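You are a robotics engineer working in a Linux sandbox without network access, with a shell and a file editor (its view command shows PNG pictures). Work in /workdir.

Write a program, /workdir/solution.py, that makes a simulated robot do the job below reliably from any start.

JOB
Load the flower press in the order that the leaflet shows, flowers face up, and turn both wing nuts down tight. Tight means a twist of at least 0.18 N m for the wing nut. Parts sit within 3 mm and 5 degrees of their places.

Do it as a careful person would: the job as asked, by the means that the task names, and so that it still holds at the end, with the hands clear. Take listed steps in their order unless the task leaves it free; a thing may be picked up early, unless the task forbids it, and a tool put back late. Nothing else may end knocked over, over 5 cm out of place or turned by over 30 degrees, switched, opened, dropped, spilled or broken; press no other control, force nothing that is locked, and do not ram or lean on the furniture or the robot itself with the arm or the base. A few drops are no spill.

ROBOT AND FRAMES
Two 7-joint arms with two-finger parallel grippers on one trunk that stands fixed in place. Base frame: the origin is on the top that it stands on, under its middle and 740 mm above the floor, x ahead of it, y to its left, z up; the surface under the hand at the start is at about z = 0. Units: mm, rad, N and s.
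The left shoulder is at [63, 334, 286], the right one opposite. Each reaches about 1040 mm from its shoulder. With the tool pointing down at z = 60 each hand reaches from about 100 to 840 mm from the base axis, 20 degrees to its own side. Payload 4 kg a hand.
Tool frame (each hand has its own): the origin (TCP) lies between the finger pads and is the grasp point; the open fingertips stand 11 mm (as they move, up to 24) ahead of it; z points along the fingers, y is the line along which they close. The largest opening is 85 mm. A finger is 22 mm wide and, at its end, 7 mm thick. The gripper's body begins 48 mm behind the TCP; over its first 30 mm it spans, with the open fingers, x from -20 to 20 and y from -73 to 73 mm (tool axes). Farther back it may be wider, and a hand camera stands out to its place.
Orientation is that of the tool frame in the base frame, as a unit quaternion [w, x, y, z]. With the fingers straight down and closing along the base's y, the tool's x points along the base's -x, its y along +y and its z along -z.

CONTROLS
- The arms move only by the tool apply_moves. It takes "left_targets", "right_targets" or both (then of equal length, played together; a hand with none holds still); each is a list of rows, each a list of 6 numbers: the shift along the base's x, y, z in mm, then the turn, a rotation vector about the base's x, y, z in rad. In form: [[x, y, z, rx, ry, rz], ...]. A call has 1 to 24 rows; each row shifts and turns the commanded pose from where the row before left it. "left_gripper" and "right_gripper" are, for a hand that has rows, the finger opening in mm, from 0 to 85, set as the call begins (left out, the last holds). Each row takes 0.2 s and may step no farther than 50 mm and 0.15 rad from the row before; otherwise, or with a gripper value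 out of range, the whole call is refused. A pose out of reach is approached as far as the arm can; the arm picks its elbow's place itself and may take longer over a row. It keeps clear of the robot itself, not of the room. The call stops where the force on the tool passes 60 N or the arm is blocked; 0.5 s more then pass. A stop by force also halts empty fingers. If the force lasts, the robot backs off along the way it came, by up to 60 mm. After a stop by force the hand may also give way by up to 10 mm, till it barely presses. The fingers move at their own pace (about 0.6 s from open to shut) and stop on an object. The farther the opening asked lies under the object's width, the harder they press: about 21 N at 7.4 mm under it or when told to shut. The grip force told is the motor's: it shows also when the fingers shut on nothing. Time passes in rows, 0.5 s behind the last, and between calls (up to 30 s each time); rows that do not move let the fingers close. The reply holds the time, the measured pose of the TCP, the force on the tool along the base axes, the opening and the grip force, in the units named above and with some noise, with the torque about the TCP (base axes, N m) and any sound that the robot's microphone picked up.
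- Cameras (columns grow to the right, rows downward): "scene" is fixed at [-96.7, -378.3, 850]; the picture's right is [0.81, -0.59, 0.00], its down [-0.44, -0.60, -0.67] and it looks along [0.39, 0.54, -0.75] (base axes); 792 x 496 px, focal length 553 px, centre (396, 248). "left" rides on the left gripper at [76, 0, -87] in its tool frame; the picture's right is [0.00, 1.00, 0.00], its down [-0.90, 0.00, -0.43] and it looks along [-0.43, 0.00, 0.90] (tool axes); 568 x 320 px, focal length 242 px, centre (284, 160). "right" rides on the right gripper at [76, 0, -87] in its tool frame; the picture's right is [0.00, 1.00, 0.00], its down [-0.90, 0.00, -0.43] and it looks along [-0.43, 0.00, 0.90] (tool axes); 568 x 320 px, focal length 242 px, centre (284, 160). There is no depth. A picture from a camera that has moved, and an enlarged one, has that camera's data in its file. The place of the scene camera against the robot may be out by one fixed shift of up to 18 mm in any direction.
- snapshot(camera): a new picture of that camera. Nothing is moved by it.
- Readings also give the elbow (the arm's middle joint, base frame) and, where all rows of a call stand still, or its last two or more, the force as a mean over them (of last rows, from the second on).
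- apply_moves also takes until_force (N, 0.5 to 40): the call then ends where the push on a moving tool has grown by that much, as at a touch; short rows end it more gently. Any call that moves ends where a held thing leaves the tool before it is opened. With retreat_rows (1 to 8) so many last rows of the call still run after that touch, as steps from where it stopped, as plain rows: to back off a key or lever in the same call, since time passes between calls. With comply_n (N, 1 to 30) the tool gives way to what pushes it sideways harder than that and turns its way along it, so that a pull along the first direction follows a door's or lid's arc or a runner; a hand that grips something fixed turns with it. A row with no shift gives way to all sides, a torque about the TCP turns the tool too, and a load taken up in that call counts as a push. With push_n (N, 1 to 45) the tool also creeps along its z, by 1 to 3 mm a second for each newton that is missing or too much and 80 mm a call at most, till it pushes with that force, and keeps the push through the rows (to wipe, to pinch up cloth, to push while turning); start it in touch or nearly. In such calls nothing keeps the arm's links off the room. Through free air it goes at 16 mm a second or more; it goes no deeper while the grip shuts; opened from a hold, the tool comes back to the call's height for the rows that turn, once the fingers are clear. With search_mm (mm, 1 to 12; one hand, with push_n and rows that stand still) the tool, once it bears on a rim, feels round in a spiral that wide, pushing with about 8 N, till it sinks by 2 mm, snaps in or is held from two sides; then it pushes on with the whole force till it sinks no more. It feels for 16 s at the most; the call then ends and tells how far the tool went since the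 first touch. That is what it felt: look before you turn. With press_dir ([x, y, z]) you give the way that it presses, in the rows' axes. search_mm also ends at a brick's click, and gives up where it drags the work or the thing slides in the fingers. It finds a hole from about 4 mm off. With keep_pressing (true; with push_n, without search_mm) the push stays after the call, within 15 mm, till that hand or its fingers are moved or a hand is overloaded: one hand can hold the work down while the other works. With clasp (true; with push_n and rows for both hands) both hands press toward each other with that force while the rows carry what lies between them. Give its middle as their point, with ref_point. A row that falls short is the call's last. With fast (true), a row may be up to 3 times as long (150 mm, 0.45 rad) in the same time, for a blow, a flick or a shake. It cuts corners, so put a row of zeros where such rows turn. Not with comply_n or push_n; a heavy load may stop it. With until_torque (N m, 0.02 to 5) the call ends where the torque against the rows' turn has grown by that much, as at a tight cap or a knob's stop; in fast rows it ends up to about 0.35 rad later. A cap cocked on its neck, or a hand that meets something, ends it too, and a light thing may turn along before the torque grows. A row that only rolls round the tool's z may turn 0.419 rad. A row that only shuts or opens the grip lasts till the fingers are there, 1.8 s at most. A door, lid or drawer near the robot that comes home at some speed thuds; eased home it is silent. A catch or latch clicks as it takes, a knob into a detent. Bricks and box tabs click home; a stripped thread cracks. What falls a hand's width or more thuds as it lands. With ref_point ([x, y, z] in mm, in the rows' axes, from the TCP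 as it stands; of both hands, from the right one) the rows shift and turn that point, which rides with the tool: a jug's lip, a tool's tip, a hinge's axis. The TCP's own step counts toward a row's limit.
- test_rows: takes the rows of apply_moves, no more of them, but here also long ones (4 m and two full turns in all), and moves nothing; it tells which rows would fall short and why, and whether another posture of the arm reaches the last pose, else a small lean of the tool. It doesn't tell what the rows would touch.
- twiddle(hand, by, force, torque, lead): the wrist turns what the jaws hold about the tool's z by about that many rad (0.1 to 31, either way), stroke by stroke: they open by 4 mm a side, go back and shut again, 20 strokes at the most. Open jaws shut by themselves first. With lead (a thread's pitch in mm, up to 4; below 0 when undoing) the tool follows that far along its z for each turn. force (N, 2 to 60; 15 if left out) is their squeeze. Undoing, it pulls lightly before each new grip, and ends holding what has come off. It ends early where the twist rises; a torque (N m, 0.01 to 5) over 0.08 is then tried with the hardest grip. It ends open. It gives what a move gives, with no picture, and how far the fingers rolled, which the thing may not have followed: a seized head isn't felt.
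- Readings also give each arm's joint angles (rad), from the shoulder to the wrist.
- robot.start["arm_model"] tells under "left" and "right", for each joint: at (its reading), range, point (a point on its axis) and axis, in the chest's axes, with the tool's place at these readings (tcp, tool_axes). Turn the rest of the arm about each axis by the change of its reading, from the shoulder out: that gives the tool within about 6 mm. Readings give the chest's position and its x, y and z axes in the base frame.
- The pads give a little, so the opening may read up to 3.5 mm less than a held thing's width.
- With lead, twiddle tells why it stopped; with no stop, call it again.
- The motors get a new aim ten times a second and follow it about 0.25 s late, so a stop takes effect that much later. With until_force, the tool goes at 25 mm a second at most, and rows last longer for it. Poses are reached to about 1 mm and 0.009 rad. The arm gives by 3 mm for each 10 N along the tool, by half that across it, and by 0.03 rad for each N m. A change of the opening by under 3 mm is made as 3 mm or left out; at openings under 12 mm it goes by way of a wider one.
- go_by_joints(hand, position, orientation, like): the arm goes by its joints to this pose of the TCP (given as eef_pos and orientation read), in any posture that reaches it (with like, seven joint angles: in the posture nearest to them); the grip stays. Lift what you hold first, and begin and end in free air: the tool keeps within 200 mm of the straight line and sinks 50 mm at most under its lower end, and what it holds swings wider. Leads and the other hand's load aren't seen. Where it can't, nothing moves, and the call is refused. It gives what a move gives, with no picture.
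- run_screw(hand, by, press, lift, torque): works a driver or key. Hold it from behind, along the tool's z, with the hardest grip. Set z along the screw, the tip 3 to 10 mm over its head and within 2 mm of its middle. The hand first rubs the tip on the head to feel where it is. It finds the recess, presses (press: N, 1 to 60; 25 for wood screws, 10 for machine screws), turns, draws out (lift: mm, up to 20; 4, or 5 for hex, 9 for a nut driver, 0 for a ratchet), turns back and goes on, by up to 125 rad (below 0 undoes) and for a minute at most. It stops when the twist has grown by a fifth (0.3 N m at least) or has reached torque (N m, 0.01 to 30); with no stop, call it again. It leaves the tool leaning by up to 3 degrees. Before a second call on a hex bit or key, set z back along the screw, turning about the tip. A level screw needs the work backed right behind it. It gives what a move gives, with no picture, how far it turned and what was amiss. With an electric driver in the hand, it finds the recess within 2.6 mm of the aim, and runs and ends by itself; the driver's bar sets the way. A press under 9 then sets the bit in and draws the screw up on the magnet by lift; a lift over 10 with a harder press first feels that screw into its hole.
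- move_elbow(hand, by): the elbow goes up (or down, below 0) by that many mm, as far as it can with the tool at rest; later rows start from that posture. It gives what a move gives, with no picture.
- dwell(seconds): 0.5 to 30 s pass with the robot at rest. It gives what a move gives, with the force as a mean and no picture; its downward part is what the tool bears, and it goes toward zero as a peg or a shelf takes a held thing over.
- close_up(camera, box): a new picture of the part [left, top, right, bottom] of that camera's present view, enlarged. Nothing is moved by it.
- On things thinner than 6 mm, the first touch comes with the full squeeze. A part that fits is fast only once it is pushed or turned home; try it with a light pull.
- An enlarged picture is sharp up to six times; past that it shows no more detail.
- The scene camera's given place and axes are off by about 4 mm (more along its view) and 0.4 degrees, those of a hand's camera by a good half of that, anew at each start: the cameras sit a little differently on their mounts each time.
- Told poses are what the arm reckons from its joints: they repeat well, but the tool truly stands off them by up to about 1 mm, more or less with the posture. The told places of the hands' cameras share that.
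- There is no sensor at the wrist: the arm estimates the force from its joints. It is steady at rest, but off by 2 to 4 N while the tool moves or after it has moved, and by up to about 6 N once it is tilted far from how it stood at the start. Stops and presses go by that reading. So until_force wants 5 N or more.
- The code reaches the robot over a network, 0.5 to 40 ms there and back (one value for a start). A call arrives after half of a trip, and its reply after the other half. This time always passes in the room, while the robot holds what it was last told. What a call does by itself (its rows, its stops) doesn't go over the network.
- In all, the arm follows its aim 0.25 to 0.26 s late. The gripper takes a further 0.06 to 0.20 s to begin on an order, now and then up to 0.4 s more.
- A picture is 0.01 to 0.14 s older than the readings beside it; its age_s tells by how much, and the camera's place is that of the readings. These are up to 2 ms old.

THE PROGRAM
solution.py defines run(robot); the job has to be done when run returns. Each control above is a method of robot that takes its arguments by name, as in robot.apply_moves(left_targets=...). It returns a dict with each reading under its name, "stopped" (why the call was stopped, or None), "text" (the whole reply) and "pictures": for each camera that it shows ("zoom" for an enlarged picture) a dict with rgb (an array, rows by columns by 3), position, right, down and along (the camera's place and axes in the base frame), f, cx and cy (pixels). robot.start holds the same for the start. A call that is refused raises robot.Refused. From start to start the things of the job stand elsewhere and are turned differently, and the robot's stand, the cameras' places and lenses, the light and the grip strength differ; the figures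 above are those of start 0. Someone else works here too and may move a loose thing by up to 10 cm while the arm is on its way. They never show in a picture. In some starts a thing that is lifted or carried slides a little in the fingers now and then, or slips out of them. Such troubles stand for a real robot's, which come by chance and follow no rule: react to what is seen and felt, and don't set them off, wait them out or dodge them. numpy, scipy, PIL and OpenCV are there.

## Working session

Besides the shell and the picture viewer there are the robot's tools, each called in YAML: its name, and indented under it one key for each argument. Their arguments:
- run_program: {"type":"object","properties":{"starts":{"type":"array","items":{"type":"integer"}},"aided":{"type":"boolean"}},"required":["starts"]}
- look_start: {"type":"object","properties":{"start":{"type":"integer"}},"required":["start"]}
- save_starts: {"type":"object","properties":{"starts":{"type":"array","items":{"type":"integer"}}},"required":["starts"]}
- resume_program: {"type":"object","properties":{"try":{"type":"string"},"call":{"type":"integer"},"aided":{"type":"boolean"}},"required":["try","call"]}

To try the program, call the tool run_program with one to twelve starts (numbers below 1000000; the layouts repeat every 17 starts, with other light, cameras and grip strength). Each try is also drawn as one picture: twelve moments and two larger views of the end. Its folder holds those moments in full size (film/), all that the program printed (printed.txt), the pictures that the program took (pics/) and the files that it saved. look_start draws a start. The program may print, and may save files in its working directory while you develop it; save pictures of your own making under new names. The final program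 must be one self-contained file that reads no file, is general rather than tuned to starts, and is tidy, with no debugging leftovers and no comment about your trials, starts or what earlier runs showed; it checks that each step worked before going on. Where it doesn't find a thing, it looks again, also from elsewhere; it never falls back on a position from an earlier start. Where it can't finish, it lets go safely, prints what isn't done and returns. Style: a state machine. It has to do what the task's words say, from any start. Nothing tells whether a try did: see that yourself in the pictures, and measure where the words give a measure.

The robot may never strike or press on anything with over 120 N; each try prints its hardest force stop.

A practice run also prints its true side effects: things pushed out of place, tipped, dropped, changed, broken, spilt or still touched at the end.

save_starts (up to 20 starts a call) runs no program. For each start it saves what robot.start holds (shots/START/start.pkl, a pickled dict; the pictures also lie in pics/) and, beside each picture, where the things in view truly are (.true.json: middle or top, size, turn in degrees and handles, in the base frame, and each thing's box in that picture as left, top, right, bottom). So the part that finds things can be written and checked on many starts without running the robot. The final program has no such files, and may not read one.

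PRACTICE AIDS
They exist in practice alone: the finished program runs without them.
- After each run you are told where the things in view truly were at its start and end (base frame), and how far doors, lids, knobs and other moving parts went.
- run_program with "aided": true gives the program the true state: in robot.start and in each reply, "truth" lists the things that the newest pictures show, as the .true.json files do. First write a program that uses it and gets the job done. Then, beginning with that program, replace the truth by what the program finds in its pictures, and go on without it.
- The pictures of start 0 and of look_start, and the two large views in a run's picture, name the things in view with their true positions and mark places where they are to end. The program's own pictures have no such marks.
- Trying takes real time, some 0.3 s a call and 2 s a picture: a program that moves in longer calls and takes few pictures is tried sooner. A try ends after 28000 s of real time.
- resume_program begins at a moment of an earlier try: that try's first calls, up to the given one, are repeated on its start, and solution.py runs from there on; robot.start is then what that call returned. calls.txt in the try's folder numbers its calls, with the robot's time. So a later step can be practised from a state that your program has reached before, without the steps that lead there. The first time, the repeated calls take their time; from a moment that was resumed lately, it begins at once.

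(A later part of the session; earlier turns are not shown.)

View /workdir/w/a.png

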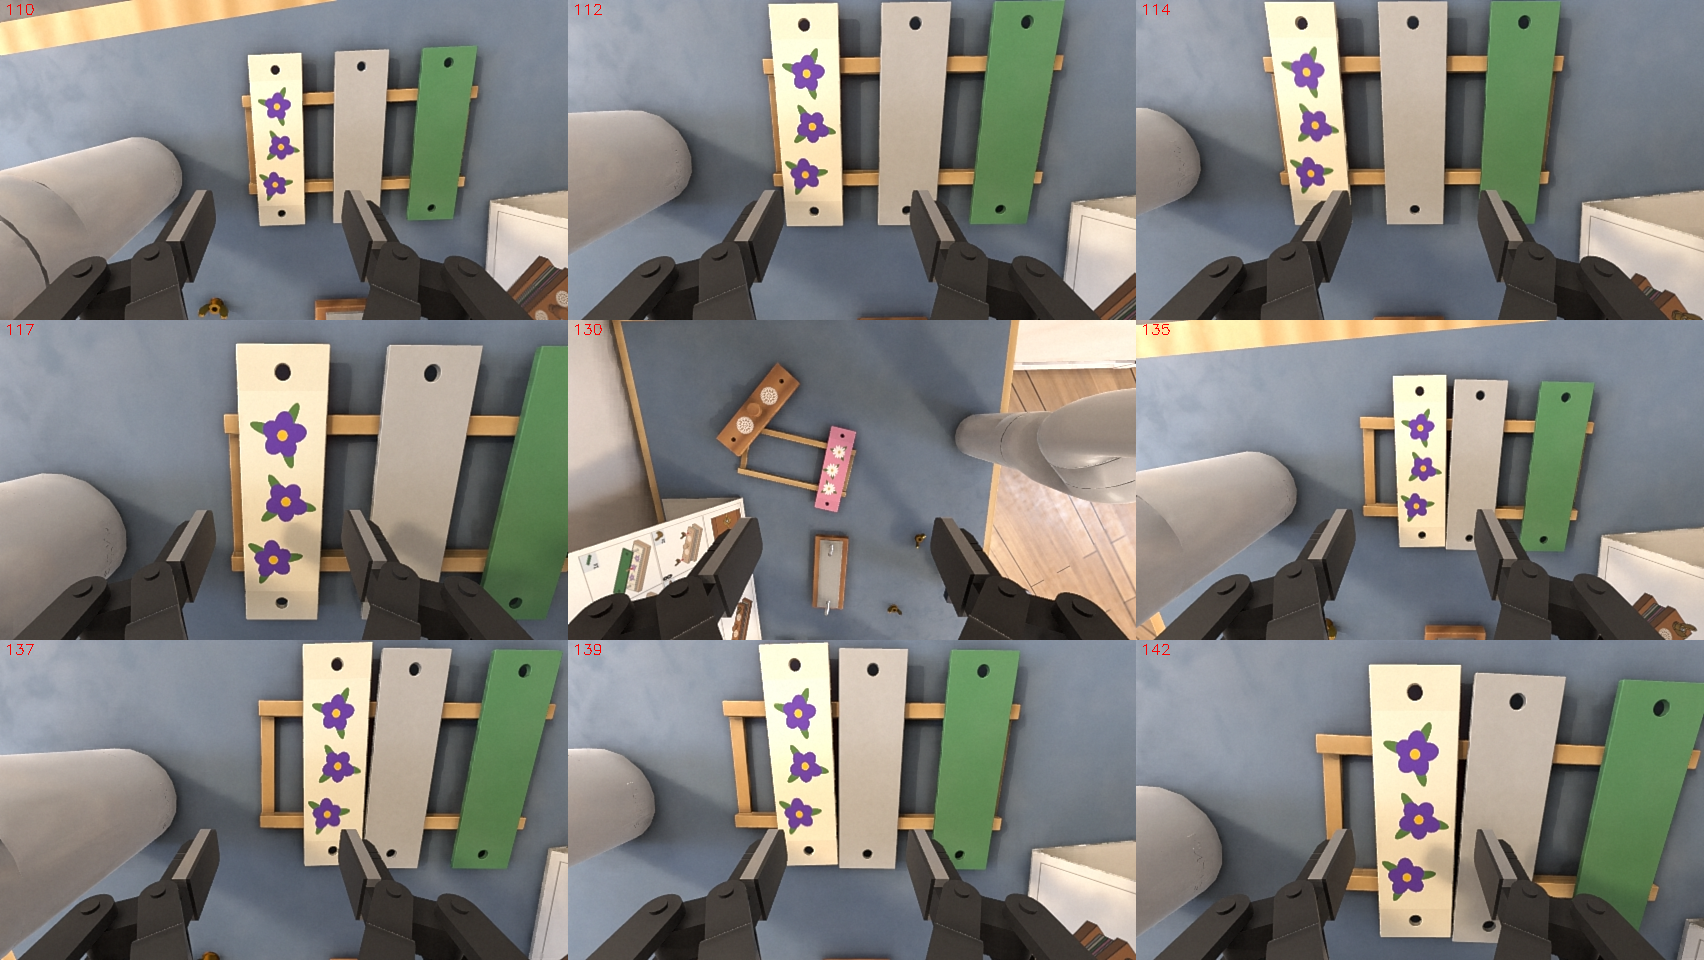

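```bash
cd /workdir; wc -l dev/p*.py solution.py
```

```text
   118 dev/p1_base.py
   360 dev/p2_arms.py
    98 dev/p3_kit.py
   141 dev/p4_views.py
   173 dev/p5_find.py
   124 dev/p5b_fit.py
   156 dev/p5c_shape.py
   158 dev/p6_grips.py
   234 dev/p7_bench.py
   619 dev/p8_job.py
    20 dev/plan17.py
  2216 solution.py
  4417 total
```

```bash
cd /workdir; cat dev/p1_base.py dev/p2_arms.py
```

```text
"""Load a flower press in the leaflet's order and tighten its two wing nuts.

The leaflet's order is: vent card, violet blotter, felt pad, daisy blotter, vent card, top board.
Each part is found by its colours, measured by its edges from near by, threaded onto the two posts
and checked. Each nut is then set on a post and turned by half turns until its twist is ample.

The file goes from the arms, the kit's measures and the pictures to the choice of grips, what is
known about the table, and last the state machine (Job) that does the work.
Lengths are in mm, angles in rad, and poses are 4 x 4 matrices in the base frame.
"""
import collections
import contextlib
import copy
import itertools
from dataclasses import dataclass
from typing import Callable

import cv2
import numpy as np
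from scipy.spatial.transform import Rotation


# ---------------------------------------------------------------------------------------------
# Rigid frames
# ---------------------------------------------------------------------------------------------

DOWN = np.diag([1.0, -1.0, -1.0, 1.0])


def shift(x, y, z):
    pose = np.eye(4)
    pose[:3, 3] = x, y, z
    return pose


def turn(x, y, z):
    pose = np.eye(4)
    pose[:3, :3] = cv2.Rodrigues(np.array([x, y, z], float))[0]
    return pose


def nudge(step):
    """The pose of six numbers: a shift, then a rotation vector."""
    return shift(*step[:3]) @ turn(*step[3:])


def grid(*axes):
    """All points that these coordinates make."""
    return np.array(list(itertools.product(*axes)), float)


def inverse(pose):
    result = np.eye(4)
    result[:3, :3] = pose[:3, :3].T
    result[:3, 3] = -pose[:3, :3].T @ pose[:3, 3]
    return result


def apply(pose, points):
    return np.asarray(points, float) @ pose[:3, :3].T + pose[:3, 3]


def difference(goal, start):
    """The shift and the rotation vector, in base axes, that lead from one pose to another."""
    spin = Rotation.from_matrix(goal[:3, :3] @ start[:3, :3].T).as_rotvec()
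    return np.r_[goal[:3, 3] - start[:3, 3], spin]


def moved(pose, step):
    """The pose shifted and turned, in base axes, about its own origin."""
    result = turn(*step[3:]) @ pose
    result[:3, 3] = pose[:3, 3] + step[:3]
    return result


def raised(pose, height):
    return shift(0, 0, height) @ pose


def wrap(angle, period=2 * np.pi):
    return (angle + period / 2) % period - period / 2


def heading(pose):
    """The yaw of a thing that lies about flat, or of a tool that points down or ahead."""
    up = 1 if pose[2, 2] > 0.5 else -1
    return np.arctan2(pose[1, 0] - up * pose[0, 1], pose[0, 0] + up * pose[1, 1])


def tilt(pose):
    return np.arccos(np.clip(pose[2, 2], -1, 1))


def flat_pose(x, y, z, yaw):
    return shift(x, y, z) @ turn(0, 0, yaw)


def tool_pose(x, y, z, yaw, lean=0.0):
    """Fingers down, the camera's side toward yaw; a positive lean lifts the camera."""
    return flat_pose(x, y, z, yaw) @ DOWN @ turn(0, lean, 0)


def either_way(pose):
    """A part looks and fits the same after half a turn."""
    return [pose, pose @ turn(0, 0, np.pi)]


def aligned(pose, other):
    return max(either_way(pose), key=lambda way: way[:3, 0] @ other[:3, 0])


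def first(items):
    return items[0]


class Trouble(Exception):
    """A step did not work, and the state machine has to look at things anew."""


# ---------------------------------------------------------------------------------------------
# The arms
# ---------------------------------------------------------------------------------------------

SIDES = ("left", "right")
FULL_OPENING = 85.0
FINGER_HALF_WIDTH = 11.0
ROW_SHIFT, ROW_TURN, ROW_ROLL = 42.0, 0.14, 0.2
ROWS_PER_CALL, ROWS_PER_LEG = 24, 7
FREE_HEIGHT = 350.0
STILL = [0.0] * 6
TOUCH_FORCE = 6.0
SAG, GIVE_WAY = 0.3, 0.06
ROUGHLY = 45.0
WOUND_UP = 1.2

# The hand camera's nominal place on the tool; its axes are the picture's right, down and along.
CAMERA_MOUNT = np.array([[0.0, -0.9021, -0.4314, 76.0],
                         [1.0, 0.0, 0.0, 0.0],
                         [0.0, -0.4314, 0.9021, -87.0],
                         [0.0, 0.0, 0.0, 1.0]])

# The table's mat lies a little turned against the robot. Walls stand along its right and far edges.
MAT_AXES, MAT_SIZE = turn(0, 0, 0.2), np.array([780.0, 1055.0])
MAT_CORNER = (-40.0, -505.0)

# Where a hand waits, out of the other's way, with its camera over its half of the table.
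WAITING = {"left": tool_pose(270, 570, 440, 1.75, 0.0), "right": tool_pose(330, -260, 450, -1.4, 0.2)}


def fingertip(opening):
    """How far the fingertips stand ahead of the TCP; they swing on links of 57 mm."""
    return np.sqrt(57.15 ** 2 - (opening / 2 - 5.2) ** 2) - 32.3


def leans_far(pose):
    return pose[2, 2] > -0.6


def righted(pose):
    """A tool that leans far must be righted before it swings round, or else its wrist flips over."""
    return tool_pose(*apply(pose, (0, 0, -150)), heading(pose)) if leans_far(pose) else pose


def row_count(step, pace):
    return max(1, int(np.ceil(max(np.linalg.norm(step[:3]) / pace, np.linalg.norm(step[3:]) / ROW_TURN))))


def split(step, pace):
    """Equal rows that make up a step."""
    count = row_count(step, pace)
    return [step / count] * count


def capsule(start, end, radius, count):
    """Balls (x, y, z, radius) along a line."""
    return np.c_[np.linspace(start, end, count), np.full(count, float(radius))]


def gap(balls, others):
    if not len(balls) or not len(others):
        return np.inf
    distance = np.linalg.norm(balls[:, None, :3] - others[None, :, :3], axis=2)
    return (distance - balls[:, None, 3] - others[None, :, 3]).min()


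def hand_balls(opening):
    """The fingers, the gripper, the hand camera and the wrist's housing, in the tool frame."""
    balls = [(0, 0, -68, 36), (0, 0, -105, 42), (0, 0, -145, 42), (84, 0, -102, 26),
             (56, 24, -165, 27), (56, -24, -165, 27)]
    for side in (-1, 1):
        balls += [(0, side * (opening / 2 + 8), 0, 13), (0, side * (opening / 2.4 + 18), -28, 19),
                  (0, side * (opening / 5 + 34), -58, 22)]
    return np.array(balls, float)


MAST = np.vstack([capsule((-8, 0, 5), (-8, 0, 40), 52, 2), capsule((-90, 0, 105), (55, 0, 105), 31, 6),
                  capsule((0, 0, 115), (-190, 0, 900), 22, 22)])


class Arm:
    """One arm: what it can reach, and the moves that it makes."""

    def __init__(self, rig, side):
        self.rig, self.side = rig, side
        model = rig.robot.start["arm_model"][side]
        points = np.array(model["point"]) + rig.reading["chest position"]
        self.sign = -np.sign(model["axis"][0][2])
        self.shoulder = np.r_[points[0, :2], points[1, 2]]
        self.upper = np.linalg.norm(points[3] - points[1])
        self.fore = np.linalg.norm(points[5] - points[3])
        self.wrist_to_tool = np.linalg.norm(np.subtract(model["tcp"], model["point"][5]))
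        self.column = capsule(self.shoulder * [1, 1, 0.1], self.shoulder, 48, 13)
        self.mount = CAMERA_MOUNT
        self.calibrated = False
        self.load = np.zeros((0, 4))

    @property
    def other(self):
        return self.rig.arms[SIDES[self.side == "left"]]

    def read(self, name):
        return self.rig.reading[f"{self.side}_{name}"]

    @property
    def pose(self):
        pose = shift(*self.read("eef_pos"))
        pose[:3, :3] = Rotation.from_quat(np.roll(self.read("orientation"), -1)).as_matrix()
        return pose

    @property
    def opening(self):
        return self.read("opening")

    # What is in reach

    def wrist(self, pose):
        return pose[:3, 3] - pose[:3, 2] * self.wrist_to_tool

    def posture(self, pose):
        """The joint angles and the elbow's place for a pose, with the elbow up."""
        way = self.wrist(pose) - self.shoulder
        bearing, out = np.arctan2(way[1], way[0]), np.hypot(way[0], way[1])
        bend = np.arccos(np.clip((way @ way - self.upper ** 2 - self.fore ** 2) / (2 * self.upper * self.fore), -1, 1))
        lift = np.arctan2(out, way[2]) - np.arctan2(self.fore * np.sin(bend), self.upper + self.fore * np.cos(bend))
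        rest = (turn(0, -lift - bend, 0) @ turn(0, 0, -bearing) @ pose)[:3, :3] * [-1, -1, 1]
        joints = np.array([-self.sign * bearing, lift, 0.0, bend, self.sign * np.arctan2(rest[1, 2], rest[0, 2]),
                           tilt(rest), self.sign * np.arctan2(rest[2, 1], -rest[2, 0])])
        elbow = self.shoulder + self.upper * np.r_[np.sin(lift) * np.array([np.cos(bearing), np.sin(bearing)]),
                                                   np.cos(lift)]
        return joints, elbow

    def limbs(self, pose, elbow):
        wrist = self.wrist(pose)
        return np.vstack([capsule(self.shoulder, elbow, 48, 8), capsule(elbow, wrist, 46, 6),
                          capsule(wrist, apply(pose, (0, 0, -150)), 42, 4)])

    @staticmethod
    def hand(pose, opening, load):
        balls = np.vstack([hand_balls(opening), load])
        return np.c_[apply(pose, balls[:, :3]), balls[:, 3]]

    def body(self, with_hand=True):
        """Balls that cover the arm as it stands now."""
        limbs = np.vstack([self.column, self.limbs(self.pose, np.array(self.read("elbow")))])
        return np.vstack([limbs, self.hand(self.pose, self.opening, self.load)]) if with_hand else limbs[:-4]

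    def waiting_body(self):
        pose = WAITING[self.side]
        balls = np.vstack([self.limbs(pose, self.posture(pose)[1]), self.hand(pose, FULL_OPENING, self.load)])
        return np.vstack([self.column, balls + (0, 0, 0, 15)])

    def strain(self, pose, opening=60.0, load=None):
        """Near 0 for an easy pose; it passes 1 where joints run out or the arm comes too close to something."""
        joints, elbow = self.posture(pose)
        limbs = self.limbs(pose, elbow)
        load = self.load if load is None else load
        hand = self.hand(pose, opening, load)
        other = self.other.waiting_body()
        fixed = np.vstack([MAST, self.rig.furniture, other])
        moving = np.vstack([limbs[2:], hand])
        room = min(gap(moving, fixed), gap(hand, np.vstack([self.column, limbs[:6]])),
                   np.min(self.rig.margins(moving[:, :3])[:, 1:3] - moving[:, 3:]))
        # The robot keeps itself clear of its own body, but not what it carries.
        load_room = gap(hand[len(hand) - len(load):], np.vstack([fixed, self.column]))
        height = (hand[:6, 2] - hand[:6, 3]).min()
        shares = [(abs(joints[0]) - 1.9) / 0.7, (joints[3] - 2.25) / 0.23, (0.9 - joints[3]) / 0.5,
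                  (abs(joints[4]) - 0.8) / 0.9, (0.45 - joints[5]) / 0.33, (joints[5] - 1.8) / 0.19,
                  (abs(joints[6]) - 2.4) / 0.52, (30 - room) / 32, (45 - gap(moving, other)) / 25,
                  (28 - load_room) / 8, (55 - height) / 30]
        return float(np.sum(np.maximum(shares, 0) ** 2))

    # Moves

    def command(self, rows, opening=None, **options):
        """Play rows, in as many calls as they need. Returns why they stopped, or None."""
        if opening is not None:
            options[f"{self.side}_gripper"] = float(opening)
        for index in range(0, len(rows), ROWS_PER_CALL):
            chunk = [[float(value) for value in row] for row in rows[index:index + ROWS_PER_CALL]]
            reply = self.rig.call("apply_moves", **{f"{self.side}_targets": chunk}, **options)
            if reply["stopped"]:
                return reply["stopped"]
        return None

    def check(self, stopped):
        """An empty hand's stop for a lost load only means that its fingers had touched something."""
        if stopped and (len(self.load) or "left the tool" not in stopped):
            raise Trouble(f"the {self.side} hand {stopped.split(';')[0]}")

    def line(self, goal, pace=ROW_SHIFT, opening=None, **options):
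        return self.command(split(difference(goal, self.pose), pace), opening, **options)

    def error(self, goal):
        """How far the tool is off a pose, with a turn counted as the shift it makes 100 mm away."""
        step = difference(goal, self.pose)
        return np.hypot(np.linalg.norm(step[:3]), 100 * np.linalg.norm(step[3:]))

    def reach(self, goal, pace=ROW_SHIFT, opening=None, within=6.0):
        """A straight move through free air that has to arrive, corrected until it is close enough."""
        for _ in range(4):
            self.check(self.line(goal, pace, opening))
            if self.error(goal) < within:
                return
        if self.error(goal) > max(within, 2.5):
            raise Trouble(f"the {self.side} hand falls short by {self.error(goal):.0f} mm")

    def feel_down_to(self, goal, pace=5.0):
        """Go slowly toward a pose until something is touched. Returns the height still missing."""
        self.line(goal, pace, until_force=TOUCH_FORCE)
        return self.pose[2, 3] - goal[2, 3]

    def set_fingers(self, opening):
        self.command([STILL], opening)
        return self.opening

    def roll(self, angle, push=None):
        """Turn the tool about the vertical. Under a push it also gives way to the side force that it feels."""
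        count = int(np.ceil(abs(angle) / ROW_ROLL))
        rows = [[0, 0, 0, 0, 0, angle / count] for _ in range(count)]
        if push:
            give = GIVE_WAY * np.array(self.read("wrist_force")[:2])
            self.check(self.command([[*give, 0, 0, 0, 0]] + rows, push_n=push, keep_pressing=True))
        else:
            self.check(self.command(rows))

    def ease_off(self):
        """Take back a push, so that the tool does not plunge when its fingers open."""
        self.command([[0, 0, np.clip(SAG * self.read("wrist_force")[2], 0.1, 10), 0, 0, 0], STILL])

    def rise_to(self, height):
        pose = self.pose
        if pose[2, 3] < height - 3:
            self.line(raised(pose, height - pose[2, 3]), pace=25.0)

    def raise_elbow(self):
        """Turning the tool swings the elbow aside, where it could meet the leaflet or a wall."""
        for _ in range(2):
            if np.linalg.norm(self.posture(self.pose)[1] - self.read("elbow")) > 55:
                self.rig.call("move_elbow", hand=self.side, by=200.0)

    def arc(self, start, goal, bulge, hump):
        """Poses, a row apart, that swing the wrist round the shoulder and keep the last joint off its stop."""
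        def spread(pose):
            way = self.wrist(pose) - self.shoulder
            bearing, yaw = np.arctan2(way[1], way[0]), heading(pose)
            lean = difference(inverse(tool_pose(0, 0, 0, yaw)) @ pose, np.eye(4))[3:]
            return np.r_[bearing, np.hypot(way[0], way[1]), pose[2, 3], wrap(yaw - bearing), lean]

        def gather(share):
            bearing, out, height, roll, *lean = source + share * (target - source)
            swell = np.sin(np.pi * share)
            pose = tool_pose(0, 0, 0, bearing + roll) @ turn(*lean)
            pose[:2, 3] = (self.shoulder[:2] + (out + bulge * swell) * np.array([np.cos(bearing), np.sin(bearing)])
                           + pose[:2, 2] * self.wrist_to_tool)
            pose[2, 3] = height + hump * swell ** 0.7
            return pose

        source, target = spread(start), spread(goal)
        if abs(source[3]) > 2.2:
            stop = -self.sign * np.sign(self.read("joint angles")[6]) * np.pi
            source[3] = wrap(source[3] - stop) + stop
        count = 1
        while True:
            poses = [gather(share) for share in np.linspace(0, 1, count + 1)]
            excess = max(row_count(difference(b, a), ROW_SHIFT) for a, b in zip(poses, poses[1:]))
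            if excess <= 1:
                return poses[1:]
            count += max(1, count // 5)

    def follow(self, poses, opening):
        """Pass through poses in short calls, with the elbow kept up. Returns how many the tool has kept to."""
        count = ROWS_PER_LEG // (2 if any(map(leans_far, [self.pose] + poses)) else 1)
        for index in range(0, len(poses), count):
            self.raise_elbow()
            leg = [self.pose] + poses[index:index + count]
            rows = [row for a, b in zip(leg, leg[1:]) for row in split(difference(b, a), 1.15 * ROW_SHIFT)]
            self.check(self.command(rows, opening))
            if self.error(leg[-1]) > 60:
                return index
        self.raise_elbow()
        return len(poses)

    def go_by_joints(self, goal):
        quaternion = np.roll(Rotation.from_matrix(goal[:3, :3]).as_quat(), 1)
        try:
            self.rig.call("go_by_joints", hand=self.side, position=goal[:3, 3].tolist(),
                          orientation=quaternion.tolist(), like=self.posture(goal)[0].tolist())
        except self.rig.robot.Refused as refusal:
            raise Trouble(f"the {self.side} hand has no way there: {refusal}") from None

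    def route(self, goal):
        """The easiest of a few arcs to a pose above the things on the table, as (cost, poses)."""
        start, ways = self.pose, []
        ends = max(self.strain(start, self.opening), self.strain(goal, self.opening))
        for bulge, hump in ((0, 0), (0, 70), (70, 0), (-70, 0), (70, 70), (-70, 70), (0, 170), (120, 170), (0, 280)):
            poses = self.arc(start, goal, bulge, hump)
            worst = max(self.strain(pose, self.opening) for pose in poses)
            ways.append((worst + (abs(bulge) + hump) / 500, poses))
            if worst < ends + 0.2:
                break
        return min(ways, key=first)

    def swing(self, goal, opening, within):
        """Go by an arc. Where the arm gets stuck, it comes back the same way and goes by its joints."""
        start, poses = self.pose, self.route(goal)[1]
        passed = self.follow(poses, opening)
        if passed < len(poses):
            self.follow(poses[:max(passed - 2, 0)][::-1] + [start], opening)
            self.rise_to(FREE_HEIGHT)
            self.go_by_joints(raised(goal, max(0, FREE_HEIGHT - goal[2, 3])))
        if self.error(goal) > within:
            self.reach(goal, opening=opening, within=within)

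    def travel(self, goal, opening=None, within=6.0):
        for pose in filter(leans_far, (self.pose, goal)):
            self.swing(righted(pose), opening, ROUGHLY)
        self.swing(goal, opening, within)

    def unwind(self):
        """With the upper arm turned half round, the shoulder would soon meet its stop. A step ahead turns it back."""
        with contextlib.suppress(Trouble):
            self.go_by_joints(shift(140, 0, -60) @ WAITING[self.side])
        self.travel(WAITING[self.side], within=ROUGHLY)

    def withdraw(self):
        goal = WAITING[self.side]
        if self.error(goal) > ROUGHLY:
            self.rise_to(130)
            self.travel(goal, None if len(self.load) else FULL_OPENING, ROUGHLY)
            if abs(self.read("joint angles")[2]) > WOUND_UP and not len(self.load):
                self.unwind()


class Rig:
    """The robot, its newest readings, and what stands in the arms' way."""

    def __init__(self, robot):
        self.robot = robot
        self.reading = robot.start
        self.furniture = np.zeros((0, 4))
        self.mat_corner = np.array(MAT_CORNER)
        self.mat_tones = {}
        self.arms = {side: Arm(self, side) for side in SIDES}

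    def margins(self, points):
        """How far points lie inside the mat's near, right, far and left edges."""
        inside = apply(inverse(MAT_AXES), points)[..., :2] - self.mat_corner
        return np.concatenate([inside, MAT_SIZE - inside], axis=-1)

    def on_mat(self, points):
        return self.margins(points).min(axis=-1) > 15

    def call(self, control, **arguments):
        reply = getattr(self.robot, control)(**arguments)
        if "clock" in reply:
            self.reading = reply
        return reply
```

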